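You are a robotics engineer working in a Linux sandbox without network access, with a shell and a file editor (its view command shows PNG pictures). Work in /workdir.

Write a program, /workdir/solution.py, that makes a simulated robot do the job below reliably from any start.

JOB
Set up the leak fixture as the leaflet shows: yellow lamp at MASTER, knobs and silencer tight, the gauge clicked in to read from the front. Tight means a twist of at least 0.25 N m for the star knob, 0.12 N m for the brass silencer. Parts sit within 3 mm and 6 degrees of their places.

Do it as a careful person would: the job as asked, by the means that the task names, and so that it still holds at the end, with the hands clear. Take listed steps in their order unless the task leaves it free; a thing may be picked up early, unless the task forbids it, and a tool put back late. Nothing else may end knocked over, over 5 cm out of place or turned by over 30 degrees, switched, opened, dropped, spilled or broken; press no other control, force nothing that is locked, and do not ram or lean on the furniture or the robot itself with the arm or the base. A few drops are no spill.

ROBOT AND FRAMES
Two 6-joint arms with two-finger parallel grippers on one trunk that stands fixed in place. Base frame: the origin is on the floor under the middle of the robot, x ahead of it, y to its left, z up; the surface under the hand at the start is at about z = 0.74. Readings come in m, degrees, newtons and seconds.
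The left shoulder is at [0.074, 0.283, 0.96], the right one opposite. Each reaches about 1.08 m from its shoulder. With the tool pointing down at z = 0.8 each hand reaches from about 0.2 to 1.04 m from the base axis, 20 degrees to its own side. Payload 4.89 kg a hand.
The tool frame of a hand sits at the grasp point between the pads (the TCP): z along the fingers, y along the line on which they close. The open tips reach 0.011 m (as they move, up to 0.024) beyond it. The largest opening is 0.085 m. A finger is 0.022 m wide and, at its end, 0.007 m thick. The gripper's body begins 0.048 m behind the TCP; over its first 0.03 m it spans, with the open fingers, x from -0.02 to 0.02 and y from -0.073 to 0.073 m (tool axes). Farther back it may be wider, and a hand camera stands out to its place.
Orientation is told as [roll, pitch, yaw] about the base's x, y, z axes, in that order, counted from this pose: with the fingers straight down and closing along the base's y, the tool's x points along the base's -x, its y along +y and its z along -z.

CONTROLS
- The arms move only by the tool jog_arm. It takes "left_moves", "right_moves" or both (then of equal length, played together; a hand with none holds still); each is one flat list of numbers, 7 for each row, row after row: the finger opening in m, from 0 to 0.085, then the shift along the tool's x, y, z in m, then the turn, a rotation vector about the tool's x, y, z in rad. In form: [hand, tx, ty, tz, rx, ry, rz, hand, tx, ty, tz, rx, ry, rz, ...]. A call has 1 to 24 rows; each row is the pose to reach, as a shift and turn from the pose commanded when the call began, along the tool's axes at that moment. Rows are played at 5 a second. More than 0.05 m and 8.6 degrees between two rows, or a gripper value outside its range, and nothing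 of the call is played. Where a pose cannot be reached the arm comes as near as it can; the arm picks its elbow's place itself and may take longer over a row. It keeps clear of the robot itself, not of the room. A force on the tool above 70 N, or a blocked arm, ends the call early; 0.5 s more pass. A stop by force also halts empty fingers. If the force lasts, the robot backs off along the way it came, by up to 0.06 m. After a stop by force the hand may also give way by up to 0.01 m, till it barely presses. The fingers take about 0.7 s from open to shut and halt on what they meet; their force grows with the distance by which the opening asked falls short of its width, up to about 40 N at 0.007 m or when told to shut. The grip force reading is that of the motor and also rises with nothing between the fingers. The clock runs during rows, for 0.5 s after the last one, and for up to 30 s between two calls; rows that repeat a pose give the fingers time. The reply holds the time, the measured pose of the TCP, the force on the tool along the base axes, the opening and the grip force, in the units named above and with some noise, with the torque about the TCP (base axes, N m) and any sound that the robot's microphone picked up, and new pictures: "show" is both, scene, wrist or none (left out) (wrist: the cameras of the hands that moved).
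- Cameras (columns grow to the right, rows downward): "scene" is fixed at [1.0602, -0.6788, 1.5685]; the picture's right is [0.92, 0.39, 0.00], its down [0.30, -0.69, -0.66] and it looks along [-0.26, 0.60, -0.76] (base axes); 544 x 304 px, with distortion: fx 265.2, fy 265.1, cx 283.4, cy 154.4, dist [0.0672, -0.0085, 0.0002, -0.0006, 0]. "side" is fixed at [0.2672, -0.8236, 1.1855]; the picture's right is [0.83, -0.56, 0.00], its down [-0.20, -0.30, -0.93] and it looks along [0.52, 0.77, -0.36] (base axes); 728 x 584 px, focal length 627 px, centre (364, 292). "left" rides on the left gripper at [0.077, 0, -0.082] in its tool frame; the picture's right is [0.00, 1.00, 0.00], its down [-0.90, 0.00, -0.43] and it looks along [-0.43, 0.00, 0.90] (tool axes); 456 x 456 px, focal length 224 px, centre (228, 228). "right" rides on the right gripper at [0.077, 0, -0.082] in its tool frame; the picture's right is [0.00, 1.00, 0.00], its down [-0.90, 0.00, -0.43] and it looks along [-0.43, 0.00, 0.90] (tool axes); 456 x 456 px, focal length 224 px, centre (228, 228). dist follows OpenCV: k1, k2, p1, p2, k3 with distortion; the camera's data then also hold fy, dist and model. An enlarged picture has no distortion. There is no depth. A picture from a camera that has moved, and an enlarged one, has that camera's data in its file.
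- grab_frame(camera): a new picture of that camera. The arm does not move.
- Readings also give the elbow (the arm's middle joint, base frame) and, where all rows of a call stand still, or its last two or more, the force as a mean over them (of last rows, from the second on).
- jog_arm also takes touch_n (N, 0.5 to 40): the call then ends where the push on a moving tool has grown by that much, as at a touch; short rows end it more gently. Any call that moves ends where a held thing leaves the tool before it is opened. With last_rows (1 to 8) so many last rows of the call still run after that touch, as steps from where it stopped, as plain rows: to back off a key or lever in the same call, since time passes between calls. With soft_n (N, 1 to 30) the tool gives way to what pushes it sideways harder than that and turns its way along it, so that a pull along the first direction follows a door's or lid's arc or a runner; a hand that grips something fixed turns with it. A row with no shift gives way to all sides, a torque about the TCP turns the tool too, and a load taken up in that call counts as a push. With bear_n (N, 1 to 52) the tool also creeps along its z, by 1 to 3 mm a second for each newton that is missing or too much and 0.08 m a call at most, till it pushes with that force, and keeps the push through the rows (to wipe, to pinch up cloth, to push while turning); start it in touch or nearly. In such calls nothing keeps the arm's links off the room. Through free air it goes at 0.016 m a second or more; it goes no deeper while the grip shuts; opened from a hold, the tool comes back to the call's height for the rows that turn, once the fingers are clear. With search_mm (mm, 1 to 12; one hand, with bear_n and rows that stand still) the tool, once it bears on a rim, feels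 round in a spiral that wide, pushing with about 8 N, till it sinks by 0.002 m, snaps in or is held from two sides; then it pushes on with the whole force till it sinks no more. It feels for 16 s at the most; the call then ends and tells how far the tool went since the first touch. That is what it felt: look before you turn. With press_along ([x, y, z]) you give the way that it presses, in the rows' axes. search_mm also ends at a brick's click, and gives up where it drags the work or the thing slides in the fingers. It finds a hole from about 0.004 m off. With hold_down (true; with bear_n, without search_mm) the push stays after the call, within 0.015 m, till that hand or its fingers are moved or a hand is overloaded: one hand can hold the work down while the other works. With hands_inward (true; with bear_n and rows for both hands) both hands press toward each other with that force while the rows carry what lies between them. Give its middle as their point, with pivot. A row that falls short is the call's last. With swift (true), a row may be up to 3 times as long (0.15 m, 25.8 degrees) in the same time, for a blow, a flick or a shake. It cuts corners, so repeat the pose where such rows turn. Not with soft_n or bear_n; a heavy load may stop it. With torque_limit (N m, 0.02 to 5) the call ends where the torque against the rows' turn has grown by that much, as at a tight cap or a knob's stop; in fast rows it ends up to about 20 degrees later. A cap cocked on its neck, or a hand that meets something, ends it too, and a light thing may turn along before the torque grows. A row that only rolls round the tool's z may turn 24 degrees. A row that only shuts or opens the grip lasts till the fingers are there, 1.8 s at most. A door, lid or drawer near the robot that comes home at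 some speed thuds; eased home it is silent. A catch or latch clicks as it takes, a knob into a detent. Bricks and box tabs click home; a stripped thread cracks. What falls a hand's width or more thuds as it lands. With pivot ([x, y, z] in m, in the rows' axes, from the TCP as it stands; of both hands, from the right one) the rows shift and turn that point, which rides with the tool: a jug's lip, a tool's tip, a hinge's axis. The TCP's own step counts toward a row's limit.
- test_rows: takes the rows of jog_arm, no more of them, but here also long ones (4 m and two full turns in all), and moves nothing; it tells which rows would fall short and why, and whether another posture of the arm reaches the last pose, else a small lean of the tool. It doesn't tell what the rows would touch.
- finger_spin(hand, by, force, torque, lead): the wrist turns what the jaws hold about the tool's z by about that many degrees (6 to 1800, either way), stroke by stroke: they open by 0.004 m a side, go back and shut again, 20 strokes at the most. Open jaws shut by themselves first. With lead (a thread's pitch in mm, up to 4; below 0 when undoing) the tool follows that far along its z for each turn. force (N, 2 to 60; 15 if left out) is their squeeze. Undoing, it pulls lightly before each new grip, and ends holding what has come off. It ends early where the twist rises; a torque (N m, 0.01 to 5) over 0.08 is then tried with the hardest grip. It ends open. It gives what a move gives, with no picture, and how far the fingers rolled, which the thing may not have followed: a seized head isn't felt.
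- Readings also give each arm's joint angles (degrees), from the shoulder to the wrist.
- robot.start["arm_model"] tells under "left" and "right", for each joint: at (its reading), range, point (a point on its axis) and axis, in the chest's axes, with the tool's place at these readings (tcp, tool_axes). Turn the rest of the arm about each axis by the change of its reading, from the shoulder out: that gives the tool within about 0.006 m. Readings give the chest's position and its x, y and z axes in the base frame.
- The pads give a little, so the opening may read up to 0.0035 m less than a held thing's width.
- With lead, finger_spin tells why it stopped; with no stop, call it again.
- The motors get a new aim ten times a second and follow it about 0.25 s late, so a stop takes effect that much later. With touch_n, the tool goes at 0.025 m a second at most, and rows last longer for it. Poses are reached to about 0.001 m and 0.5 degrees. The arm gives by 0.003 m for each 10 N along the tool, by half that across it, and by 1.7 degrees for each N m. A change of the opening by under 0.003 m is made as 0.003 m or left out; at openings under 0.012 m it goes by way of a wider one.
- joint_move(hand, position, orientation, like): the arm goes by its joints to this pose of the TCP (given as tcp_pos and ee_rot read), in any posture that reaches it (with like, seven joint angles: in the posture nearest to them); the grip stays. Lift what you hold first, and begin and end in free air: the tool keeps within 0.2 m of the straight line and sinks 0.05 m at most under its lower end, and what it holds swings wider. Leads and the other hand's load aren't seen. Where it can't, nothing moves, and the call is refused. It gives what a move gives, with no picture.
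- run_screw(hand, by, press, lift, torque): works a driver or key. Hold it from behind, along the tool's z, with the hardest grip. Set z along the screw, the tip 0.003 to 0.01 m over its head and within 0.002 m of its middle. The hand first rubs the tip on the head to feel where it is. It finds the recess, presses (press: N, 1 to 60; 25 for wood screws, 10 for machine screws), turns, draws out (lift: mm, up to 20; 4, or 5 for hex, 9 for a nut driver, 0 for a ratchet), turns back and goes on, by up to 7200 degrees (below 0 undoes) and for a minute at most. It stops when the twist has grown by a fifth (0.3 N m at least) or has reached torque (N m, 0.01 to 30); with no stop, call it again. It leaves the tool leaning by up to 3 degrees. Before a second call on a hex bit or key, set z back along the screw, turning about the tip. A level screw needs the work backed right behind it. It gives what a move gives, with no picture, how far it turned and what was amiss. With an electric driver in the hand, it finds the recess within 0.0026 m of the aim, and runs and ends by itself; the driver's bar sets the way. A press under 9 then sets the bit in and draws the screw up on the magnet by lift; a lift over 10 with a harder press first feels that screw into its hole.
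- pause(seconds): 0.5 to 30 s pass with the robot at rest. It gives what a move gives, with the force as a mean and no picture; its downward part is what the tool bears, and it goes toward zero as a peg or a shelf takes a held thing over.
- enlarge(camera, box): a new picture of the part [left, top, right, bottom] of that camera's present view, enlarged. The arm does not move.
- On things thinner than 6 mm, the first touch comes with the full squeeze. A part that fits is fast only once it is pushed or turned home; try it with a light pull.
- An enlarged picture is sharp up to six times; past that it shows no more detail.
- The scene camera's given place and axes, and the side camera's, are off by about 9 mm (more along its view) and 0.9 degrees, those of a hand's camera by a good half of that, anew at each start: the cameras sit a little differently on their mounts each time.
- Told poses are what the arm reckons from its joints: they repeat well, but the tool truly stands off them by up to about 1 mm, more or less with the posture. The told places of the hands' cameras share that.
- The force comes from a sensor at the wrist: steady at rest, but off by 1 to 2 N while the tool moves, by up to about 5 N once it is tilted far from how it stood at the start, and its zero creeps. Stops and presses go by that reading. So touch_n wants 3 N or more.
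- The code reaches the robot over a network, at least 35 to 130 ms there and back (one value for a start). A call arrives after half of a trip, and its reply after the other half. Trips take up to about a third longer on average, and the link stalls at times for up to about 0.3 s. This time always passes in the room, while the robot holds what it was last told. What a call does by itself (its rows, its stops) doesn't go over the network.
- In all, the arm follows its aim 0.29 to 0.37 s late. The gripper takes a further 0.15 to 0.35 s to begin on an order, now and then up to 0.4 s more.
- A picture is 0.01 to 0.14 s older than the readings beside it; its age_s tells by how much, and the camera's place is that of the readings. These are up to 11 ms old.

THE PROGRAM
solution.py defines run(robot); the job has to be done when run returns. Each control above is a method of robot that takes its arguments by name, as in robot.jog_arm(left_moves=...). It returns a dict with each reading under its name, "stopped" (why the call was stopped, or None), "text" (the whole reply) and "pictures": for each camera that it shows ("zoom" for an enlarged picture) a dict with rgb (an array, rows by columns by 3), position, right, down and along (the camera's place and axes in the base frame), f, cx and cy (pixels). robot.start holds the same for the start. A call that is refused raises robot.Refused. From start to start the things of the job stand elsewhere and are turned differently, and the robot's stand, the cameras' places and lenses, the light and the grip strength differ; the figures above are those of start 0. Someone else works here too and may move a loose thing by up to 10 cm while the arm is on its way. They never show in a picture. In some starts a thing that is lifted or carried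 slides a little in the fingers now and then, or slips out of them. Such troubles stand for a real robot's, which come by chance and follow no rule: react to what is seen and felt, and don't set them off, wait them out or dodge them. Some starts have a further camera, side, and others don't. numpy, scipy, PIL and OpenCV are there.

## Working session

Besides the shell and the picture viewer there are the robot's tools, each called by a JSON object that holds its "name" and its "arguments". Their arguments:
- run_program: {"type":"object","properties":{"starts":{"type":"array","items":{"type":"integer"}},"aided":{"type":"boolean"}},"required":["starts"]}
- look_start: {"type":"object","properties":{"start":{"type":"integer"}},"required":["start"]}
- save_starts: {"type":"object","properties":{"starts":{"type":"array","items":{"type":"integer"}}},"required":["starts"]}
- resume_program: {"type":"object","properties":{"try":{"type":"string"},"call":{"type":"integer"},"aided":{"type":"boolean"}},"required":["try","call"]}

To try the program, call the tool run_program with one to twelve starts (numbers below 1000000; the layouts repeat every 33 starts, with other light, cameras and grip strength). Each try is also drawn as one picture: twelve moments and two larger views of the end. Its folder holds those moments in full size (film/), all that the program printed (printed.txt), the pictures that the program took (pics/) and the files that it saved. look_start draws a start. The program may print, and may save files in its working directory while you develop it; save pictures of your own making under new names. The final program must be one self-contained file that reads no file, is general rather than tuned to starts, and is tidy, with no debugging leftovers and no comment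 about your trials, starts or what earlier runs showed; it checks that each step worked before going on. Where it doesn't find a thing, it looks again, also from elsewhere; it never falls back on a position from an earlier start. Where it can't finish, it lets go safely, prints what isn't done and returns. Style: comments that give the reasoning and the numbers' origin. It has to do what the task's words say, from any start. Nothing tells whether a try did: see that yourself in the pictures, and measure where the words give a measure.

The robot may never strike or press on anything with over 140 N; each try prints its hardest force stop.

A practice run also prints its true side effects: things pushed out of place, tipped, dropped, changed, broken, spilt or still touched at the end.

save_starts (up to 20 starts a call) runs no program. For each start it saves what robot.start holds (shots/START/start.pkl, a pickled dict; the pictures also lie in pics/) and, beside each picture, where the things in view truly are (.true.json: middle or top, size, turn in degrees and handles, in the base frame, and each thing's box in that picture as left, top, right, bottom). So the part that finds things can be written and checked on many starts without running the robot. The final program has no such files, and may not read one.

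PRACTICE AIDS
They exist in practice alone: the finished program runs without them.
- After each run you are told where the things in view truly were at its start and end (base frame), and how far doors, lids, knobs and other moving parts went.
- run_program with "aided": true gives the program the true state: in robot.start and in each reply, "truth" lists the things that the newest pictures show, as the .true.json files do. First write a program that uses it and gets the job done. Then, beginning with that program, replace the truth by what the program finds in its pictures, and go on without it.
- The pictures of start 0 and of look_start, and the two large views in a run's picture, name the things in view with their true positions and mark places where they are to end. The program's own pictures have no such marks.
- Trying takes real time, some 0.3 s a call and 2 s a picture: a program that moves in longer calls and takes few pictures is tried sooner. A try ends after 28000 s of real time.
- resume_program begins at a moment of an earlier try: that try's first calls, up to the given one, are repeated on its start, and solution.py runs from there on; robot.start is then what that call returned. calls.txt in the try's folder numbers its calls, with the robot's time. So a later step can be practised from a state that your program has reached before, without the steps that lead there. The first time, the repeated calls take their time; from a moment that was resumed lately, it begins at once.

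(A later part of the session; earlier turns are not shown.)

View /tmp/a.png

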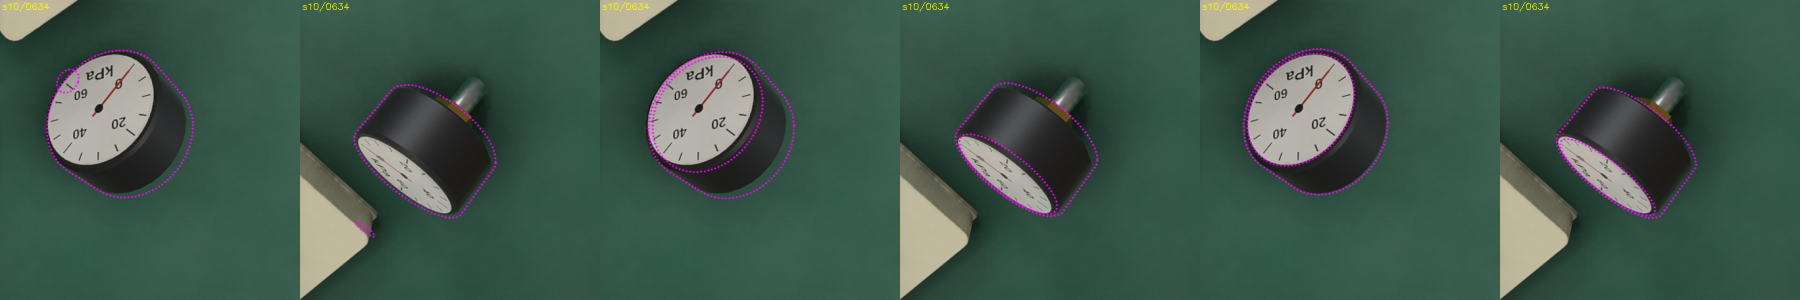

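```bash
cd /workdir/dev; ls; wc -l *.py; cat mk; cat a_core.py
```

```text
a_core.py
b_see.py
ba.py
ba0.json
ba1.json
ba2.py
ba3.py
ba4.py
c_shapes.py
d_find.py
drop.py
e1.py
e2.py
e3.py
e_plan.py
ed.py
f_job.py
fast.py
lib0.py
m.py
mk
mont.py
mount0.pkl
odd
odd2
off.py
ortho.py
probe.py
r.py
replay.py
t1.py
t10.py
t11.py
t12.py
t13.py
t14.py
t15.py
t16.py
t17.py
t18.py
t19.py
t2.py
t20.py
t21.py
t22.py
t23.py
t24.py
t25.py
t26.py
t3.py
t4.py
t5.py
t6.py
t7.py
t8.py
t9.py
vt.py
x1.py
x2.py
x3.py
x4.py
x5.py
x6.py
x7.py
x_common.py
z_dev.py
   227 a_core.py
   247 b_see.py
    94 ba.py
    20 ba2.py
    19 ba3.py
    22 ba4.py
    66 c_shapes.py
   353 d_find.py
    26 drop.py
    28 e1.py
    22 e2.py
    19 e3.py
   162 e_plan.py
     4 ed.py
   507 f_job.py
     3 fast.py
    38 lib0.py
    18 m.py
    18 mont.py
    42 off.py
    26 ortho.py
    27 probe.py
    29 r.py
    32 replay.py
    21 t1.py
    10 t10.py
    16 t11.py
     7 t12.py
    33 t13.py
    18 t14.py
    15 t15.py
    24 t16.py
    15 t17.py
    14 t18.py
    14 t19.py
    23 t2.py
    10 t20.py
    20 t21.py
     8 t22.py
    12 t23.py
    11 t24.py
    18 t25.py
     9 t26.py
     5 t3.py
    24 t4.py
    19 t5.py
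    11 t6.py
    50 t7.py
    16 t8.py
    30 t9.py
    29 vt.py
    19 x1.py
    21 x2.py
    13 x3.py
    55 x4.py
    20 x5.py
    22 x6.py
    39 x7.py
    48 x_common.py
    63 z_dev.py
  2831 total
#!/bin/bash
cd /workdir/dev; cat a_core.py b_see.py c_shapes.py d_find.py e_plan.py f_job.py z_dev.py $1 > ../solution.py; python3 -m pyflakes ../solution.py 2>/dev/null || python3 -m py_compile ../solution.py; date
from collections import namedtuple
from copy import copy
from functools import cache
from itertools import combinations, product

import cv2
import numpy as np
from scipy.optimize import least_squares
from scipy.spatial.transform import Rotation

MM = 0.001
BENCH = 0.74
UP = np.array([0.0, 0.0, 1.0])


# ---------------------------------------------------------------- poses (4 x 4 matrices)

def shift(x=0.0, y=0.0, z=0.0):
    pose = np.eye(4)
    pose[:3, 3] = x, y, z
    return pose


def turn(axis, degrees):
    i, j = {'x': (1, 2), 'y': (2, 0), 'z': (0, 1)}[axis]
    pose = np.eye(4)
    pose[i, i] = pose[j, j] = np.cos(np.radians(degrees))
    pose[j, i] = np.sin(np.radians(degrees))
    pose[i, j] = -pose[j, i]
    return pose


def twist(vector):
    """Pose from a shift and a rotation vector."""
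    pose = shift(*vector[:3])
    pose[:3, :3] = cv2.Rodrigues(np.array(vector[3:6], float))[0]
    return pose


def untwist(pose):
    return np.r_[pose[:3, 3], Rotation.from_matrix(pose[:3, :3]).as_rotvec()]


def apply(pose, points):
    return np.asarray(points) @ pose[:3, :3].T + pose[:3, 3]


def unit(vector):
    return vector / np.linalg.norm(vector)


def wrap(degrees, period=360):
    return (degrees + period / 2) % period - period / 2


def yaw_of(pose):
    """Heading read off the y axis, which stays level when a hand tilts."""
    return np.degrees(np.arctan2(-pose[0, 1], pose[1, 1]))


def lean_of(pose):
    return np.degrees(np.arccos(np.clip(pose[2, 2], -1, 1)))


def raised(pose, height):
    return shift(z=height) @ pose


def hand_pose(point, yaw, tilt=0.0):
    """Fingers down, turned by yaw, then tilted about their closing line to point ahead."""
    return shift(*point) @ turn('z', yaw) @ turn('y', 180 - tilt)


inv = np.linalg.inv


class Trouble(Exception):
    """A step did not work as planned."""


# ---------------------------------------------------------------- the arms

WIDE = 0.085
CAMERA = shift(0.0766, 0, -0.0818) @ turn('y', -25.44) @ turn('z', 90)


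def tip_depth(opening):
    """How far the finger tips reach beyond the TCP (measured by touching the bench)."""
    return np.interp(opening / MM, [0, 6, 20, 37, 48, 58, 70, 85],
                     [23.9, 24.2, 24.1, 22.8, 21.2, 19.2, 16.2, 11.0]) * MM


class Arm:
    # Link lengths from robot.start['arm_model']: upper arm and forearm together, the sideways
    # offset of the wrist, and the two wrist links.
    LINKS, OFFSET, WRIST, TOOL = 0.817, 0.134, 0.100, 0.242
    STRETCH = 0.811  # leaves the elbow bent by 14 degrees, where the arm still tracks well
    ROLL = 168       # the last joint ends at 175 degrees

    def __init__(self, robot, side):
        self.robot, self.side = robot, side
        self.sign = 1 if side == 'left' else -1
        self.base = np.array([0.06, 0.42 * self.sign, 0.96])
        self.home = hand_pose((0.6, 0.45 * self.sign, 1.04), 0)
        self.plate = None  # the plate's pose as this arm reckons it
        self.mount = np.eye(4)  # how the camera truly sits against its told place
        self.lens = robot.start['pictures'].get(side) or robot.grab_frame(camera=side)['pictures'][side]
        self.read(robot.start)
        self.grip = min(WIDE, self.width)

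    def read(self, reply):
        self.reply = reply
        self.pose = shift(*reply[self.side + '_tcp_pos'])
        roll, pitch, yaw = reply[self.side + '_ee_rot']
        self.pose = self.pose @ turn('z', yaw) @ turn('y', pitch) @ turn('x', roll) @ turn('y', 180)
        self.width = reply[self.side + '_width']
        self.force = np.array(reply.get(self.side + '_mean force', reply[self.side + '_contact_force']))
        self.moment = np.array(reply[self.side + '_moment'])
        log(self)
        return reply['stopped']

    def posture(self, pose):
        """Distance from shoulder to wrist, and the last joint's angle, for one or many poses."""
        along = pose[..., :3, 2]
        wrist = pose[..., :3, 3] - self.TOOL * along - self.base
        radius = np.maximum(np.hypot(wrist[..., 0], wrist[..., 1]), self.OFFSET)
        heading = np.arctan2(wrist[..., 1], wrist[..., 0]) + self.sign * np.arcsin(self.OFFSET / radius)
        across = np.stack([-np.sin(heading), np.cos(heading), 0 * heading], -1)
        ahead = np.cross(along, across)
        ahead /= np.linalg.norm(ahead, axis=-1, keepdims=True)
        wrist = wrist - self.WRIST * ahead + self.sign * self.OFFSET * across
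        roll = np.arctan2(-(ahead * pose[..., :3, 1]).sum(-1), -(ahead * pose[..., :3, 0]).sum(-1))
        return np.linalg.norm(wrist, axis=-1), np.degrees(roll)

    def reaches(self, pose, margin=0.0):
        stretch, roll = self.posture(pose)
        return (stretch < self.STRETCH - margin) & (np.abs(roll) < self.ROLL)

    def within_reach(self, pose):
        """The pose, drawn towards the shoulder as far as the arm's length asks."""
        for _ in range(4):
            excess = self.posture(pose)[0] - self.STRETCH
            if excess <= 0:
                break
            inward = (self.base - pose[:3, 3]) * [1, 1, 0]
            pose = shift(*inward * excess / np.linalg.norm(inward)) @ pose
        return pose

    def line(self, start, goal, step):
        """Poses from start to goal, turning the way round that the last joint allows."""
        swing = wrap(yaw_of(goal) - yaw_of(start))
        roll = self.posture(goal)[1] - self.posture(start)[1]
        swing += 360 * round((roll - swing) / 360)
        first, last = turn('z', -yaw_of(start)) @ start, turn('z', -yaw_of(goal)) @ goal
        first[:3, 3] = last[:3, 3] = 0
        tilt = untwist(inv(first) @ last)
        way = goal[:3, 3] - start[:3, 3]
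        angle = np.hypot(swing, np.degrees(np.linalg.norm(tilt)))
        count = int(max(np.linalg.norm(way) / step, angle / 7.5)) + 1
        return [shift(*start[:3, 3] + way * t) @ turn('z', yaw_of(start) + swing * t) @ first @ twist(tilt * t)
                for t in np.arange(1, count + 1) / count]

    def play(self, poses, **options):
        """Runs the poses as rows. Returns why the arm stopped early, or None."""
        origin = self.pose
        for at in range(0, len(poses), 23):
            chunk = poses[at:at + 23]
            rows = [float(v) for pose in chunk for v in (self.grip, *untwist(inv(origin) @ pose))]
            try:
                stopped = self.read(self.robot.jog_arm(**{self.side + '_moves': rows}, **options))
            except self.robot.Refused as refusal:
                raise Trouble(f'a move was refused: {refusal}') from refusal
            if stopped:
                return stopped
            origin = chunk[-1]
        return None

    def move(self, *goals, step=0.035, rest=1, **options):
        poses, start = [], self.pose
        for goal in goals:
            poses += self.line(start, goal, step)
            start = goal
        return self.play([self.within_reach(pose) for pose in poses + [start] * rest], **options)

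    def settle(self, goal):
        """Trims away the millimetre by which a long move may miss."""
        for _ in range(2):
            error = untwist(inv(self.pose) @ goal)
            if np.linalg.norm(error[:3]) < 0.3 * MM and np.linalg.norm(error[3:]) < 0.005:
                break
            self.move(goal, rest=2)

        self.grip = float(np.clip(opening, 0, WIDE))
        return self.play([self.pose] * 2)

    def holds(self, width):
        """Whether the shut fingers have a thing this wide between them; the pads give by up to 3.5 mm."""
        note('holds', self.width * 1000, width * 1000, self.reply[self.side + '_grip_force'])
        return max(width - 4.5 * MM, MM) < self.width < width + 2.5 * MM

    def touch(self, goal, force=5.0, step=0.004):
        """Creeps to the goal; tells whether something was met on the way."""
        return bool(self.move(goal, step=step, touch_n=force))

    def bear(self, force, rows=4, **options):
        """Presses straight down with this force, then takes back what the arm has given (0.3 mm a newton)."""
        free = self.force[2]
        self.play([self.pose] * rows, bear_n=force, press_along=[float(v) for v in -self.pose[2, :3]], **options)
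        heard = self.reply.get('heard') or ''
        self.play([raised(self.pose, 0.3 * MM * max(self.force[2] - free - 2, 0))] * 2)
        return heard

    def picture(self):
        return View(self.robot.grab_frame(camera=self.side)['pictures'][self.side], self)

    def close_up(self, point, radius):
        """An enlarged picture of the ball of this radius round the point."""
        lens = self.lens
        size = lens['rgb'].shape[0]
        x, y, z = apply(inv(self.pose @ CAMERA @ self.mount), point)
        half = np.clip(lens['f'] * radius * np.linalg.norm([x, y, z]) / z ** 2, size / 12, size / 2)
        u, v = np.clip([lens['cx'] + lens['f'] * x / z, lens['cy'] + lens['f'] * y / z], half, size - half)
        box = [int(u - half), int(v - half), int(u - half) + int(2 * half), int(v - half) + int(2 * half)]
        return View(self.robot.enlarge(camera=self.side, box=box)['pictures']['zoom'], self)
```

```bash
cd /workdir/dev; cat b_see.py
```

```text
# ---------------------------------------------------------------- seeing: shapes fitted to edges

# Mixes of red, green and blue in which a thing is brighter than what lies round it, with the power to
# which the values are raised first. Blur widens bright things, and 1.45 puts their edges back where they
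# belong; a power near 0 compares colours by their ratios, so that shade and shadows drop out.
CHANNELS = {'light': (.33, .34, .33, 1.45), 'dark': (-.33, -.34, -.33, 1.45), 'metal': (1, -1, 0, 1.45),
            'brass': (1, 0, -1, 1.45), 'pale': (0, 0, 1, 1), 'grey': (1, 0, 0, 1), 'warm': (1, 0, -1, .2),
            'red': (1, -1, 0, .5), 'blue': (-.5, -.5, 1, .2), 'black': (.8, -1, 0, .1),
            'hollow': (-1, 0, 0, 1), 'green': (0, 1, 0, 1)}
BENCH_COLOUR = np.array([0.61, 1, 0.82])

# The bench map: square cells over all that the hands can reach.
CELL, MAP_CORNER, MAP_SIZE = 2 * MM, np.array([0.38, -0.72]), (430, 720)
WHOLE_MAP = np.s_[0:MAP_SIZE[0], 0:MAP_SIZE[1]]
MAP_X, MAP_Y = MAP_CORNER[:, None, None] + CELL * np.indices(MAP_SIZE)


def cell_place(row, column):
    return MAP_CORNER + CELL * np.array([row, column])


def cells(points):
    index = np.rint((np.asarray(points)[..., :2] - MAP_CORNER) / CELL).astype(int)
    return tuple(np.clip(index[..., k], 0, MAP_SIZE[k] - 1) for k in (0, 1))


def disc(radius, z, x=0.0, y=0.0, corners=36):
    angle = np.arange(corners) * 2 * np.pi / corners
    return np.stack([x + radius * np.cos(angle), y + radius * np.sin(angle), z + 0 * angle], 1) * MM


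def turned(*profile, **where):
    """A convex turned body from (radius, height) pairs in mm."""
    return np.concatenate([disc(radius, z, **where) for radius, z in profile])


def box(xs, ys, zs):
    return np.array([(x, y, z) for x in xs for y in ys for z in zs], float) * MM


def hand_blocks(opening):
    """The gripper as convex blocks in the tool frame, measured on side views of it."""
    half, tip = opening / 2 / MM, tip_depth(opening) / MM
    blocks = [box((-20, 20), (-42, 42), (-115, -72)), box((-15, 15), (-24, 24), (-72, -48)),
              box((-55, 40), (-38, 38), (-250, -92)), box((60, 101), (-22, 22), (-128, -90))]
    for side in (-1, 1):
        def block(width, ys, zs):
            return box((-width / 2, width / 2), [side * y for y in ys], zs)
        blocks += [block(22, (half, half + 7), (tip - 38, tip)),
                   block(16, (half + 7, half + 14), (tip - 42, tip - 6)),
                   np.r_[block(28, (half, half + 18), [tip - 39]), block(36, (half, half + 33), [tip - 47]),
                         block(40, (8, 66 + half / 6), [-85])]]
    return blocks


class View:
    """One picture of a hand's camera, with the hand's state when it was taken."""

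    def __init__(self, picture, arm):
        self.arm, self.hand, self.opening = arm, arm.pose, arm.width
        self.rgb = picture['rgb'].astype(np.float32)
        self.focal = np.array([picture['f'], picture.get('fy', picture['f'])])
        self.centre = np.array([picture['cx'], picture['cy']])
        self.told = shift(*picture['position'])
        axes = np.array([picture['right'], picture['down'], picture['along']]).T
        self.told[:3, :3] = Rotation.from_matrix(axes).as_matrix()
        self.zoom = picture['f'] / 224
        self.layers = {}

    def camera(self):
        return self.told @ self.arm.mount

    def pixels(self, points):
        """Where points given in the camera's frame appear."""
        xy = points[..., :2] / np.maximum(points[..., 2:], 0.005)
        return self.centre + self.focal * xy

    def project(self, points):
        return self.pixels(apply(inv(self.camera()), points))

    def from_above(self, image, height, area):
        """The image redrawn on the cells of the bench map, as if all it shows lay at this height."""
        to_camera = inv(self.camera()) @ shift(*cell_place(area[0].start, area[1].start), height)
        lens = np.array([[self.focal[0], 0, self.centre[0] - 0.5], [0, self.focal[1], self.centre[1] - 0.5], [0, 0, 1]])
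        warp = lens @ (to_camera[:3, [1, 0, 3]] * [CELL, CELL, 1])
        rows, columns = (np.arange(part.stop - part.start) for part in area)
        ahead = warp[2, 0] * columns + warp[2, 1] * rows[:, None] + warp[2, 2] > 0.02
        flat = cv2.warpPerspective(image, warp, ahead.shape[::-1], flags=cv2.INTER_LINEAR | cv2.WARP_INVERSE_MAP)
        return flat * ahead

    def colour(self, name):
        """Mask of the unhidden pixels of one colour; the green bench sets white balance and exposure."""
        if 'colours' not in self.layers:
            red, green, blue = self.rgb.transpose(2, 0, 1)
            bench = (green > 1.25 * red) & (green > 1.05 * blue) & (green > 40)
            gain = BENCH_COLOUR / (np.median(self.rgb[bench], 0) if bench.mean() > 0.02 else 125 * BENCH_COLOUR)
            hue, depth, light = cv2.cvtColor(np.float32(self.rgb * gain), cv2.COLOR_RGB2HSV).transpose(2, 0, 1)
            bench = (abs(hue - 152) < 30) & (depth > 0.22) & (light > 0.2)
            self.layers['colours'] = {
                'any': light >= 0, 'bench': bench,
                'blue': (abs(hue - 220) < 25) & (depth > 0.45),
                'red': (abs(wrap(hue - 3)) < 22) & (depth > 0.35),
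                'gold': (abs(hue - 46) < 19) & (depth > 0.42) & (light > 0.3),
                'pale': ~bench & (depth < 0.42) & (light > 0.95),
                'beige': (abs(hue - 52) < 25) & (abs(depth - 0.3) < 0.15) & (light > 0.6),
                'dark': ~bench & (depth < 0.4) & (light < 0.6),
                'black': ~bench & ((depth < 0.3) & (light < 0.95) | (light < 0.3))}
        return np.float32(self.layers['colours'][name]) * self.unhidden()

    def layer(self, channel):
        if channel not in self.layers:
            *mix, power = CHANNELS[channel]
            light = 128 / power * ((self.rgb + 8) / 128) ** power
            self.layers[channel] = cv2.GaussianBlur(light @ np.float32(mix), (0, 0), 0.7)
        return self.layers[channel]

    def unhidden(self):
        """Mask of the pixels that the hand itself does not cover."""
        if 'hand' not in self.layers:
            mask = np.ones(self.rgb.shape[:2], np.uint8)
            for block in hand_blocks(self.opening)[:2] + hand_blocks(self.opening)[4:]:
                corners = np.clip(self.project(apply(self.hand, block)), -2e4, 2e4)
                cv2.fillConvexPoly(mask, cv2.convexHull(np.int32(corners)), 0)
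            self.layers['hand'] = cv2.erode(mask, np.ones((2 * int(3 * self.zoom) + 1,) * 2, np.uint8))
        return self.layers['hand']

    def shows(self, pixels):
        return sample(self.unhidden(), pixels, cv2.INTER_NEAREST, cv2.BORDER_CONSTANT) > 0


def sample(image, pixels, how=cv2.INTER_LINEAR, border=cv2.BORDER_REPLICATE):
    """The image's values at these places (a pixel's middle lies at its index plus a half)."""
    shape = pixels.shape[:-1]
    grid = np.float32(np.clip(pixels, -3e4, 3e4) - 0.5).reshape(shape[0], -1, 2)
    return cv2.remap(image, grid, None, how, borderMode=border).reshape(shape + image.shape[2:])


def outline(view, pose, shape):
    """Points along the outline that a shape would show: (channel, points, outward normals).

    A shape is a list of (channel, convex pieces); the pieces of one entry make one patch of colour.
    A flat piece faces up, or down if it lies below 0."""
    to_camera = inv(view.camera()) @ pose
    for channel, pieces in shape:
        hulls = []
        for piece in pieces:
            piece = piece[apply(to_camera, piece)[:, 2] > 0.03]
            if len(piece) < 3 or np.ptp(piece[:, 2]) == 0 and (inv(to_camera)[2, 3] < piece[0, 2]) != (piece[0, 2] < 0):
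                continue  # not in front of the camera, or a flat face seen from behind
            pixels = view.pixels(apply(to_camera, piece))
            order = cv2.convexHull(np.float32(pixels), returnPoints=False)[:, 0]
            side = np.roll(pixels[order], -1, 0) - pixels[order]
            length = np.linalg.norm(side, axis=1) + 1e-9
            hulls.append((piece[order], pixels[order], side[:, ::-1] * [1, -1] / length[:, None], length))
        for corners, pixels, normals, length in hulls:
            if length.sum() > 20000:
                continue
            run = np.r_[0, np.cumsum(length)]
            at = np.interp(np.arange(0.5, run[-1], 1.5 * view.zoom ** 0.8 + 0.5), run, np.arange(len(run)))
            index, part = at.astype(int), (at % 1)[:, None]
            points = corners[index] * (1 - part) + np.roll(corners, -1, 0)[index] * part
            seen = view.pixels(apply(to_camera, points))
            keep = view.shows(seen) if len(seen) else np.zeros(0, bool)
            for _, others, facing, _ in hulls:
                if others is not pixels:
                    keep &= ((seen @ facing.T) - (others * facing).sum(1)).max(1) > 0.5
            if keep.any():
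                yield channel, points[keep], normals[index][keep]


def find_edges(layer, pixels, normals, reach):
    """Where along each normal the layer falls most steeply, and how steeply."""
    offsets = np.arange(-reach - 1, reach + 1.01, 0.5)
    lines = pixels[:, None] + offsets[:, None] * normals[:, None]
    beside = normals[:, None, ::-1] * [0.8, -0.8]
    profile = sum(sample(layer, lines + k * beside, cv2.INTER_CUBIC) for k in (-1, 0, 1)) / 3
    fall = profile[:, :-2] - profile[:, 2:]
    best = np.argmax(fall[:, 1:-1], 1) + 1
    before, peak, after = (fall[np.arange(len(best)), best + k] for k in (-1, 0, 1))
    fraction = np.clip((before - after) / 2 / np.minimum(before - 2 * peak + after, -1e-6), -1, 1)
    return offsets[best + 1] + fraction / 2, peak * (peak >= np.maximum(before, after))


def fit_edges(views, shape, place, spread, reach):
    """Moves a shape till its outline lies on the pictures' edges.

    place(x) gives the shape's pose and sets whatever else the unknowns x stand for; spread is how far
    each unknown may be expected from 0, and reach how far off (m) the outline may lie at first. One more
    unknown takes up the fraction of a pixel by which glare widens an outline all round.
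    Returns x and the share of the outline that was found on an edge."""
    spread = np.array([*spread, 0.5])
    scaled, share = np.zeros(len(spread)), 0.0
    for scale in (1, 0.7, 0.45, 0.25, 0.12, 0):
        pose, matches, expected = place((scaled * spread)[:-1]), [], 0
        for view in views:
            found = []
            depth = max(apply(inv(view.camera()), pose[:3, 3])[2], 0.05)
            span = np.clip(max(scale * reach, 0.8 * MM) * view.focal[0] / depth, 1.5, 45)
            for channel, points, normals in outline(view, pose, shape):
                pixels = view.project(apply(pose, points))
                offset, steepness = find_edges(view.layer(channel), pixels, normals, span)
                good = steepness > max(2.5, 0.25 * np.percentile(steepness, 80))
                found.append((points[good], (pixels + offset[:, None] * normals)[good], normals[good]))
                expected += len(points)
            if found:
                matches.append((view, span / 5, *map(np.concatenate, zip(*found))))
        count = sum(len(match[2]) for match in matches)
        if count < 8:
            return (scaled * spread)[:-1], 0.0
        weight = np.sqrt(count / 15 / len(matches))  # neighbouring edge points err alike: a picture counts as 15

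        def misses(scaled):
            *x, glare = scaled * spread
            pose = place(np.array(x))
            return np.concatenate([(((view.project(apply(pose, points)) - edges) * normals).sum(1) + glare) / tolerance
                                   for view, tolerance, points, edges, normals in matches] + [weight * scaled])

        solution = least_squares(misses, scaled, loss=soft_loss(len(scaled)), max_nfev=6)
        scaled = solution.x
        share = np.sum(np.abs(solution.fun[:-len(scaled)]) < 2.5) / expected
    place((scaled * spread)[:-1])
    return (scaled * spread)[:-1], share


def soft_loss(priors):
    """Cauchy loss on the edges, so that wrong matches hardly pull; plain squares on the priors."""
    def loss(z):
        rho = np.array([np.log1p(z), 1 / (1 + z), 0 * z])
        rho[0, -priors:], rho[1, -priors:] = z[-priors:], 1
        return rho
    return loss


def fit_pose(views, shape, guess, spread, reach, pivot=np.eye(4)):
    """Fits a pose near the guess; spread is in mm and degrees about the guess's own axes (0: fixed)."""
    spread = np.array(spread) * np.repeat([MM, np.pi / 180], 3)
    free = spread > 0

    def place(x):
        vector = np.zeros(6)
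        vector[free] = x
        return guess @ pivot @ twist(vector) @ inv(pivot)

    x, share = fit_edges(views, shape, place, spread[free], reach)
    return place(x), share
```

```bash
cd /workdir/dev; cat c_shapes.py
```

```text
# ---------------------------------------------------------------- the kit (mm, measured in close-ups)

def ring_pieces(count=24):
    section = [(24.4, 0.8), (25.2, 0), (28.7, 0), (29.5, 0.8), (29.5, 4.2), (28.7, 5), (25.2, 5), (24.4, 4.2)]
    cuts = np.stack([disc(radius, z, corners=2 * count) for radius, z in section], 1)
    return [np.concatenate([cuts[(2 * k + j) % (2 * count)] for j in range(3)]) for k in range(count)]


# Each part's frame lies in the middle of its underside. The gauge's x points to the top of its dial.
LOBES = [turned((5.8, 10.5), (5.8, 21.4), (3.2, 24), x=x, y=y, corners=16) for x, y, _ in disc(14, 0, corners=6) / MM]
LAMP_BODY, LENS = turned((18.5, 0), (18.5, 23), (17.6, 24)), ('pale', [disc(13.8, 23.5)])
BAR_BODY = box(range(-128, 129, 16), (-14, 14), (0, 14))
HEXAGON = apply(turn('z', 30), turned((11.6, 6), (11.6, 17.5), corners=6))
UNDER = -0.01
SHAPES = {
    'nest': [('warm', [turned((29, 6), (29, 18)), turned((23.7, 18), (23.7, 28.5), (22.8, 29.5)), turned((14.6, 0), (14.6, 6))]),
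             ('hollow', [disc(19, 29.5)]), ('light', [disc(14.4, UNDER)])],
    'ring': [('red', ring_pieces())],
    'yellow lamp': [('warm', [LAMP_BODY]), LENS],
    'black lamp': [('black', [LAMP_BODY]), LENS],
    'bell': [('blue', [turned((29, 25), (29, 30))]), ('grey', [disc(8, 36), disc(29, UNDER)]), ('hollow', [disc(24.5, UNDER)])],
    'bar': [('black', [BAR_BODY]), ('dark', [disc(5, 14, x=-112), disc(5, 14, x=112)])],
    'knob': [('red', LOBES + [turned((16.3, 10.5), (16.3, 21.4), (13.7, 24))]), ('green', [disc(9, UNDER)])],
    'gauge': [('black', [turned((21, 22), (21, 41), (20.2, 42))]), ('light', [disc(18.9, 42), disc(3.5, UNDER)])],
    'silencer': [('warm', [turned((6, 0), (6, 6)), HEXAGON, turned((8.8, 17.5), (6, 37), (5, 38))])],
    'holder': [('light', [box((-60, 60), (-25, 25), (0, 20))])],
}

# The plate's frame lies in the middle of its top face, x to the back and y towards MASTER and GAUGE.
PLATE_TOP = BENCH + 22 * MM
PLATE = [('metal', [box((-50, 50), (-215, 215), [0])]),
         ('dark', [turned((4, 0), (3.8, 0.8), x=x, y=y, corners=16) for x in (-38, 38) for y in (-203, 203)]),
         ('brass', [box((-47.5, -33.5), (17, 73), [0]), turned((9, 0), (9, 22), y=175)])]
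PLATE_BODY = [box((-50, 50), (-215, 215), (-22, 0)), box((50, 64), (-214, -196), (-22, -4)),  # with the hose's nipple
              disc(9, 22, y=175), disc(11, 12, y=-175),                                       # coupler and port
              *[disc(radius, z, y=y) for radius, z in ((8, 53), (4, 74)) for y in (-112, 112)]]  # posts and studs

# The light strips on the open fingers' sides, in the tool frame, as far as they have dark all round them.
STRIPS = [('light', [box([11], (44 * side, 49.1 * side), (-26.7, 1)) for side in (-1, 1)])]

# width: between the pads; floor: lowest the finger tips may go, so that they clear what the part stands on or
# goes into; entry: how deep it goes onto or into its place; levels: where it may stand above the bench
# (on the seal rest, in the holder); corners: its symmetry, 0 for round.
Kind = namedtuple('Kind', 'width height floor entry levels corners colour')
KINDS = {
    'nest': Kind(58, 29.5, 8, 6, [0], 0, 'beige'),
    'ring': Kind(5, 5, 0.6, 11.5, [12, 0], 0, 'red'),
    'yellow lamp': Kind(37, 26, 13, 11.5, [0], 0, 'gold'),
    'black lamp': Kind(37, 26, 13, 11.5, [0], 0, 'dark'),
    'bell': Kind(58, 36, 8, 21, [0], 0, 'blue'),
    'bar': Kind(28, 14, 1.5, 21, [0], 2, 'dark'),
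    'knob': Kind(37, 24, 9, 6.5, [0], 6, 'red'),
    'gauge': Kind(42, 42, 21, 14, [6, 0], 0, 'dark'),
    'silencer': Kind(22, 38, 7.5, 5.5, [14, 0], 6, 'gold'),
}
FLAT = ('ring', 'bar')  # either face of these may be up

# The leaflet's steps: what goes where (y and z on the plate). Each height is that of the stack below it.
STEPS = [('nest', 45, -6), ('nest', -45, -6), ('ring', -45, 12), ('ring', 45, 12),
         ('yellow lamp', 45, 12), ('black lamp', -45, 12), ('bell', 45, 17), ('bell', -45, 17),
         ('bar', 0, 53), ('knob', 112, 67), ('knob', -112, 67), ('gauge', 175, 8), ('silencer', -175, 6)]

# Pitch and travel from the first bite to the seat (mm), and the twist that counts as tight (N m).
Thread = namedtuple('Thread', 'pitch travel tight')
THREADS = {'knob': Thread(1.25, 5.8, 0.25), 'silencer': Thread(1.25, 3.6, 0.12)}
```

```bash
cd /workdir/dev; cat d_find.py
```

```text
# ---------------------------------------------------------------- finding things by their colours

def band(inner, outer):
    return lambda x, y: (np.hypot(x, y) >= inner) & (np.hypot(x, y) <= outer)


def frame(length, width, inner=None):
    """A rectangle, or only the rim that lies more than `inner` outside of it (10 mm wide)."""
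    def inside(x, y, grow):
        return (abs(x) <= length / 2 + grow) & (abs(y) <= width / 2 + grow)
    return lambda x, y: inside(x, y, 0) if inner is None else inside(x, y, inner + 10) & ~inside(x, y, inner)


# What each thing looks like from above: (colour, height over the bench in mm, zone, share of the zone
# that has this colour). A share below 0 stands for the part of the zone that has any other colour.
LOOKS = {
    'plate': [('bench', 22, frame(96, 426), -0.95), ('pale', 22, frame(96, 426), 0.6),
              ('bench', 10, frame(100, 430, 10), 0.8), ('gold', 22, lambda x, y: frame(22, 56)(x + 40, y - 45), 0.3)],
    'holder': [('bench', 20, frame(116, 46), -0.95), ('pale', 20, frame(116, 46), 0.6),
               ('bench', 10, frame(120, 50, 5), 0.7)],
    'bar': [('black', 12, frame(250, 22), 0.9), ('black', 7, frame(256, 28, 5), -0.9)],
    'bell': [('blue', 29, band(11, 26), 0.9), ('blue', 29, band(33, 39), -0.9)],
    'nest': [('pale', 22, band(0, 26), 0.9), ('pale', 18, band(35, 41), -0.85)],
    'ring': [('red', 14, band(25, 29.5), 0.7), ('red', 14, band(0, 18), -0.95)],
    'knob': [('red', 21, band(0, 15), 0.95), ('red', 21, band(25, 31), -0.9)],
    'yellow lamp': [('gold', 20, band(14, 19), 0.7), ('pale', 25, band(4, 11), 0.7), ('gold', 15, band(27, 33), -0.9)],
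    'black lamp': [('black', 22, band(15, 19), 0.6), ('pale', 25, band(4, 11), 0.7), ('black', 15, band(27, 33), -0.8)],
    'gauge': [('pale', 45, band(0, 16), 0.8), ('black', 35, band(19, 25), 0.3), ('pale', 40, band(20, 24), -0.6)],
    'silencer': [('gold', 24, band(0, 8), 0.7), ('gold', 24, band(24, 30), -0.9)],
}
LIKELY = 0.6  # a thing in plain view scores about 1, the bare bench 0
YAWS = {'plate': range(-12, 13, 2), 'holder': range(0, 180, 10), 'bar': range(0, 180, 4)}


def likeness(views, name, area):
    """How well the thing's looks fit at each cell of the area (0 to about 1), and at which yaw."""
    layers = [[sum(view.from_above(view.colour(which), BENCH + height * MM, area) for view in views)
               for which in (colour, 'any')] for colour, height, _, _ in LOOKS[name]]
    reach = {'plate': 120, 'bar': 74, 'holder': 42}.get(name, 21)
    x, y = np.mgrid[-reach:reach + 1, -reach:reach + 1] * CELL / MM
    scores, yaws = [], YAWS.get(name, [0])
    for yaw in yaws:
        cos, sin = np.cos(np.radians(yaw)), np.sin(np.radians(yaw))
        score = 1
        for (_, _, zone, share), (coloured, seen) in zip(LOOKS[name], layers):
            kernel = np.float32(zone(x * cos + y * sin, y * cos - x * sin))
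            hits = (coloured if share > 0 else seen - coloured) / np.maximum(seen, 0.5)
            hits, seen = (cv2.filter2D(image, -1, kernel / kernel.sum(), borderType=cv2.BORDER_CONSTANT)
                          for image in (hits, np.minimum(seen, 1)))
            ratio = hits / np.maximum(seen, 0.7) / abs(share)
            score = score * np.minimum(ratio, 0.8 + 0.2 * ratio)
        scores.append(score)
    return np.max(scores, 0), np.array(yaws)[np.argmax(scores, 0)]


def area_round(point, radius):
    (top, bottom), (left, right) = cells([point[:2] - radius, point[:2] + radius])
    return np.s_[top:bottom + 1, left:right + 1]


def paint(image, points, value, grow=0.0):
    """Fills the cells under a convex body, and `grow` beyond it."""
    corners = cv2.convexHull(np.int32((points[:, 1::-1] - MAP_CORNER[::-1]) / CELL * 8))
    cv2.fillConvexPoly(image, corners, value, shift=3)
    if grow:
        cv2.polylines(image, [corners], True, value, int(2 * grow / CELL), shift=3)


def widened(image, radius):
    size = 2 * int(round(radius / CELL)) + 1
    return cv2.dilate(image, cv2.getStructuringElement(cv2.MORPH_ELLIPSE, (size, size)))


class Thing:
    def __init__(self, name, pose):
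        self.name, self.pose, self.loose = name, pose, True

    def pieces(self):
        return [apply(self.pose, piece) for _, pieces in SHAPES[self.name] for piece in pieces]

    def points(self):
        return np.concatenate(self.pieces())

    def middle(self):
        return apply(self.pose, [0, 0, KINDS[self.name].height * MM / 2 if self.name in KINDS else 0])

    def radius(self):
        return np.linalg.norm(self.points() - self.middle(), axis=1).max()

    def is_over(self, seat, height, lean):
        """Whether it is within 3 mm of the seat sideways, and within this height and lean of it."""
        x, y, z = self.middle() - Thing(self.name, seat).middle()
        turned = wrap(yaw_of(self.pose) - yaw_of(seat), 180) if self.name == 'bar' else 0
        return np.hypot(x, y) < 3 * MM and abs(z) < height and lean_of(self.pose) < lean and abs(turned) < 3


class Bench:
    """Where everything is: the plate, the parts, and the heights of whatever else stands on the bench."""

    MARGINS = (2 * MM, 5 * MM, 9 * MM, 14 * MM)

    def __init__(self, views, plate):
        self.plate, self.things = [apply(plate, piece) for piece in PLATE_BODY], []
        # A column is solid up to the first level at which some camera sees the green bench through it.
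        levels = np.array([2, 7, 13, 21, 31, 44, 60, 80, 105, 135, 170, 215, 270]) * MM
        self.clutter, solid = np.zeros(MAP_SIZE, np.float32), np.ones(MAP_SIZE, bool)
        greens = [cv2.erode(view.colour('bench'), np.ones((2, 2))) for view in views]
        for level, above in zip(levels, levels[1:]):
            for view, green in zip(views, greens):
                solid &= view.from_above(green, BENCH + level, WHOLE_MAP) < 0.9
            self.clutter[solid] = above
        top = np.zeros(MAP_SIZE, np.uint8)
        cv2.fillConvexPoly(top, cv2.convexHull(cv2.findNonZero(
            cv2.erode(np.uint8(self.clutter == 0), np.ones((15, 15))))), 1)
        self.clutter *= widened(top, 0.014)
        self.explain(self.plate[0], 0)
        # The box, the bin and the leaflet are both tall and wide; no part is looked for on them.
        bulky = widened(1 - widened(np.uint8(self.clutter < 0.07), 0.04), 0.04)
        self.open = (1 - widened(1 - top, 0.03)) & (1 - bulky) & (np.hypot(MAP_X - 0.06, abs(MAP_Y) - 0.42) < 1.06)
        self.mistakes = []  # where a close look has shown a patch of colour to be something else

    def explain(self, points, level):
        """Takes a known thing, with the strip of bench that it hides, out of the clutter."""
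        cap = np.ones(MAP_SIZE, np.float32)
        paint(cap, points, level, 0.014)
        np.minimum(self.clutter, cap, out=self.clutter)

    def search(self, views, name, part=None, radius=0.12):
        """The likeliest place for one more thing of this name, or for a known part that has moved by up to the
        radius, and how likely it is."""
        free, area = self.open.copy(), WHOLE_MAP
        if part:
            x, y, _ = part.middle()
            free &= np.hypot(MAP_X - x, MAP_Y - y) < radius
            area = area_round(part.middle(), radius + part.radius() + 0.02)
        for piece in self.plate[:2]:
            paint(free, piece, 0, 4 * MM)
        for thing in self.things:
            if thing is not part and {thing.name, name} not in ({'holder', 'gauge'}, {'holder', 'silencer'}):
                paint(free, thing.points(), 0, 0.015 if thing.name == name else 4 * MM)
        score, yaws = likeness(views, name, area)
        score *= free[area]
        row, column = np.unravel_index(score.argmax(), score.shape)
        level = KINDS[name].levels[0] * MM if name in KINDS else 0
        place = cell_place(row + area[0].start, column + area[1].start)
        return shift(*place, BENCH + level) @ turn('z', yaws[row, column]), score[row, column]

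    def refresh(self, view):
        """Follows the loose things that are no longer where this picture should show them."""
        for thing in self.things:
            if thing.loose and thing.name in KINDS and view.shows(view.project(thing.points())).mean() > 0.7:
                there = self.search([view], thing.name, thing, 0.01)[1]
                pose, score = self.search([view], thing.name, thing) if there < 0.4 else (None, 0)
                if score > max(LIKELY, 2 * there):
                    note('moved', thing.name, thing.pose[:3, 3], pose[:3, 3], there, score)
                    thing.pose = pose

    def stray(self, view, name, near, radius):
        """The middle of a patch of the part's colour that nothing known accounts for, the nearer the better.
        It is given at the height of `near`; None if there is no such patch within the radius."""
        colour = KINDS[name].colour
        known = [apply(view.arm.plate, piece) for piece in PLATE[2][1] if colour == 'gold']
        known += [thing.points() for thing in self.things
                  if (KINDS[thing.name].colour if thing.name in KINDS else 'beige') == colour]
        mask = view.colour(colour)
        for points in known:
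            if apply(inv(view.camera()), points)[:, 2].min() > 0.03:
                hull = cv2.convexHull(np.int32(view.project(points)))
                cv2.polylines(cv2.fillConvexPoly(mask, hull, 0), [hull], True, 0, 7)
        patches = view.from_above(cv2.erode(mask, np.ones((2, 2))), near[2], WHOLE_MAP) * self.open
        for place in self.mistakes:
            patches[area_round(place, 0.03)] = 0
        blur = 0.7 * Thing(name, np.eye(4)).radius()
        area = cv2.GaussianBlur(np.float32(patches), (0, 0), blur / CELL) * 2 * np.pi * blur ** 2
        distance = np.hypot(MAP_X - near[0], MAP_Y - near[1])
        peaks = (area == widened(area, 0.006)) & (area > 1e-4) & (distance < radius)  # the silencer shows 4 cm2
        best = np.unravel_index(np.argmax(peaks * np.minimum(area, 5e-4) / (distance + 0.03)), MAP_SIZE)
        return np.array([*cell_place(*best), near[2]]) if peaks.any() else None

    def add(self, name, pose):
        self.things.append(Thing(name, pose))
        points = apply(pose, disc(18, 0)) if name == 'silencer' else self.things[-1].points()  # it may be lying
        self.explain(points, pose[2, 3] - BENCH if name == 'ring' else 0)
        return self.things[-1]

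    def heights(self, *without):
        """Height maps of all but these parts, widened by each of the margins."""
        pieces = self.plate + [piece for thing in self.things if thing not in without for piece in thing.pieces()]
        heights = np.full(MAP_SIZE, BENCH, np.float32)
        for piece in sorted(pieces, key=lambda piece: piece[:, 2].max()):
            paint(heights, piece, piece[:, 2].max())
        return [widened(np.maximum(heights, self.clutter + BENCH), margin) for margin in self.MARGINS]

    def free_spot(self, part):
        """The roomiest place within easy reach of both hands."""
        taken = np.uint8(self.heights(part)[0] > BENCH + 3 * MM)
        if part.name == 'bar':
            taken = cv2.dilate(taken, np.ones((1, int(0.23 / CELL))))
        room = cv2.distanceTransform(1 - taken, cv2.DIST_L2, 5) * CELL
        score = np.minimum(room, 0.1) - 0.15 * np.hypot(MAP_X - 0.66, MAP_Y)
        score[(MAP_X < 0.52) | (np.hypot(MAP_X - 0.06, abs(MAP_Y) + 0.42) > 0.87)] = -1
        return shift(*cell_place(*np.unravel_index(score.argmax(), MAP_SIZE)), BENCH)


# ---------------------------------------------------------------- measuring by outlines

def fit_plate_and_mount(arm, views, guess):
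    """Sets how the arm's camera truly sits and where the plate is. Returns the share of its outline found.

    Errors of the mount turn with the hand while the plate stays, so views from all round tell the two apart.
    The fingers then fix the camera's place exactly, and it is left only to turn about them."""
    bare = copy(views[-1])
    bare.layers = {'hand': np.ones(bare.rgb.shape[:2], np.uint8)}
    # The mounts are off by about 5 mm and half a degree. The plate's height is freed once the camera's place is known.
    for leeway, height, reach in ((0.005, 1e-6, 0.02), (1e-6, 0.001, 0.004)):
        mount = arm.mount
        pivot = shift(*apply(inv(CAMERA @ mount), np.concatenate(STRIPS[0][1]).mean(0)))

        def plate(x):
            arm.mount = mount @ pivot @ twist(x[4:]) @ inv(pivot)
            return guess @ twist([*x[:3], 0, 0, x[3]])

        def fingers(x):
            arm.mount = mount @ shift(*x)
            return bare.hand

        x, share = fit_edges(views, PLATE, plate, [0.01, 0.01, height, 0.02] + [leeway] * 3 + [0.01] * 3, reach)
        guess = arm.plate = plate(x)
        mount = arm.mount
        note('fingers', *fit_edges([bare], STRIPS, fingers, [0.002] * 3, 0.0025))
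        for view in views:
            view.layers.pop('hand', None)
    return share


# The share of its outline that a true fit finds: of any thing, and of a part that stands free on the bench.
SURE, CLEAR = 0.45, 0.68


def lying(place, yaw, kind):
    """The pose of a part that lies on its side with its middle over the place."""
    return shift(*place[:2], BENCH + kind.width * MM / 2) @ turn('z', yaw) @ turn('y', 90) @ shift(z=-kind.height * MM / 2)


def best_fit(view, name, guesses, spread, reach=0.006):
    """Fits from each guess, and the best of them once more."""
    pose, _ = max((fit_pose([view], SHAPES[name], guess, spread, reach) for guess in guesses), key=lambda fit: fit[1])
    return fit_pose([view], SHAPES[name], pose, spread, reach / 2)


def spun(pose, kind):
    """A six-cornered outline is only found from a guess that is turned nearly right."""
    return [pose @ turn('z', yaw) for yaw in ((0, 20, 40) if kind.corners == 6 else [0])]


def standing_pose(view, part):
    """How a part stands on the bench near where it is thought to be, and the share of its outline found."""
    kind, (x, y, _) = KINDS[part.name], part.middle()
    yaw = yaw_of(part.pose) if part.name == 'bar' else 0
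    guesses = [pose for level in kind.levels for pose in spun(shift(x, y, BENCH + level * MM) @ turn('z', yaw), kind)]
    pose, share = best_fit(view, part.name, guesses, (5, 5, 0, 0, 0, 10 * bool(kind.corners)))
    return (with_dial(view, pose) if part.name == 'gauge' else pose), share


def fallen_pose(views, name, spots):
    """How a part lies, in whatever way and on whatever it has fallen, and the share of its outline found.
    The spots lie on each view's ray to the middle of its colour."""
    kind = KINDS[name]
    rays = [unit(spot - view.camera()[:3, 3]) for view, spot in zip(views, spots)]
    across = [np.eye(3) - np.outer(ray, ray) for ray in rays]
    meeting = np.linalg.solve(sum(across), sum(part @ spot for part, spot in zip(across, spots)))
    shape = SHAPES[name]
    middle = shift(z=np.mean([limit(np.concatenate(shape[0][1])[:, 2]) for limit in (np.min, np.max)]))
    if name == 'bar':
        attitudes = product(range(0, 180, 6), (0, -12, 12), [0])
    else:
        leans = (25,) if name == 'ring' else (40, 90, 140)
        attitudes = [(0, 0), (0, 0 if name == 'ring' else 180), *product(range(0, 360, 45), leans)]
        attitudes = [(*attitude, spin) for attitude in attitudes for spin in ((0, 30) if kind.corners else [0])]

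    def fit(guess, reach):
        return fit_pose(views, shape, guess, (5, 5, 5, 15, 15, 15 * bool(kind.corners)), reach, middle)

    def lowest(pose):
        return Thing(name, pose).points()[:, 2].min()

    def rated(pose):
        """Each picture is allowed a millimetre of error of its own. Of two fits that both lie on edges,
        the one that explains more of them is the true one."""
        share = np.mean([fit_pose([view], shape, pose, (1, 1, 1, 0, 0, 0), 0.002)[1] for view in views])
        points = sum(len(points) for view in views for _, points, _ in outline(view, pose, shape))
        return (share - 0.4) * points if lowest(pose) > BENCH - 5 * MM else -np.inf, share, pose

    fits = [fit(shift(*meeting) @ turn('z', yaw) @ turn('y', lean) @ turn('z', spin) @ inv(middle), 0.009)
            for yaw, lean, spin in attitudes]
    poses = [pose for pose, _ in sorted(fits, key=lambda fit: -fit[1] if lowest(fit[0]) > BENCH - 0.02 else 0)[:5]]
    if name not in FLAT:  # an outline hardly tells one end from the other
        poses += [pose @ middle @ turn('x', 180) @ inv(middle) for pose in poses]
    _, share, pose = max((rated(fit(pose, 0.005)[0]) for pose in poses), key=lambda rating: rating[0])
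    if lean_of(pose) < 5:
        pose = shift(*(pose @ middle)[:3, 3]) @ turn('z', yaw_of(pose)) @ inv(middle)
    for level in (PLATE_TOP, *(BENCH + level * MM for level in kind.levels)):  # a surer height than the pictures give
        if abs(level - lowest(pose)) < 3 * MM:
            pose = shift(*sum(rays) * (level - lowest(pose)) / sum(rays)[2]) @ pose
    return (with_dial(views[-1], pose) if name == 'gauge' else pose), share


def slid_on_bench(view, part):
    """The part's pose measured anew, if it has only been shifted and turned a little about the upright.
    Its distance from the camera is let go by a millimetre or two for the fit, but not taken over."""
    middle, ray = shift(*part.middle()), unit(part.middle() - view.camera()[:3, 3])

    def place(x):
        return shift(*ray * x[3]) @ middle @ twist([x[0], x[1], 0, 0, 0, x[2]]) @ inv(middle) @ part.pose

    turns = KINDS[part.name].corners or lean_of(part.pose) > 30
    x, share = fit_edges([view], SHAPES[part.name], place, [0.002, 0.002, 0.03 if turns else 1e-6, 0.001], 0.004)
    return place([*x[:3], 0]), share


def aloft(name):
    """A part's shape as seen off the bench: there it casts no close shadow, and the bar's holes show what is behind."""
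    return [('dark' if channel == 'black' else channel, pieces) for channel, pieces in SHAPES[name] if channel != 'dark']


def held_pose(view, part):
    """How a held part truly sits. Flat pads only let it move in their own plane; but as they shut, a part with
    corners may turn, and the ring may roll on its wall."""
    hand, part_in_hand = view.hand, inv(view.hand) @ part.pose

    def place(x):
        return hand @ twist([*x[:5], 0]) @ part_in_hand @ twist([0, 0, 0, 0, 0, x[5]])

    sideways, roll = (0.003, 0.1) if part.name == 'ring' else (0.0007, 1e-5)
    spin = 0.2 if KINDS[part.name].corners == 6 else 1e-5
    x, share = fit_edges([view], aloft(part.name), place, [0.003, sideways, 0.003, roll, 0.04, spin], 0.007)
    return place([*x[:5], 0]), share


def apparent_shift(view, part, pose):
    """How far (m) the part would be seen to move if it went to this pose. A picture tells little along its rays."""
    points = part.points()
    before, after = view.project(points), view.project(apply(pose @ inv(part.pose), points))
    depth = apply(inv(view.camera()), points)[:, 2]
    return np.max(np.linalg.norm(after - before, axis=1) * depth / view.focal[0] * view.shows(before))


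def with_dial(view, pose):
    """The gauge's pose turned to its dial. The red needle rests on 0, 135 degrees to the left of the top."""
    rays = np.stack([disc(radius, 42, corners=360) for radius in np.arange(7, 15, 0.5)])
    redness = sample(view.layer('red'), view.project(apply(pose, rays))).mean(0)
    return pose @ turn('z', np.argmax(sum(np.roll(redness, k) for k in range(-2, 3))) - 135)
```

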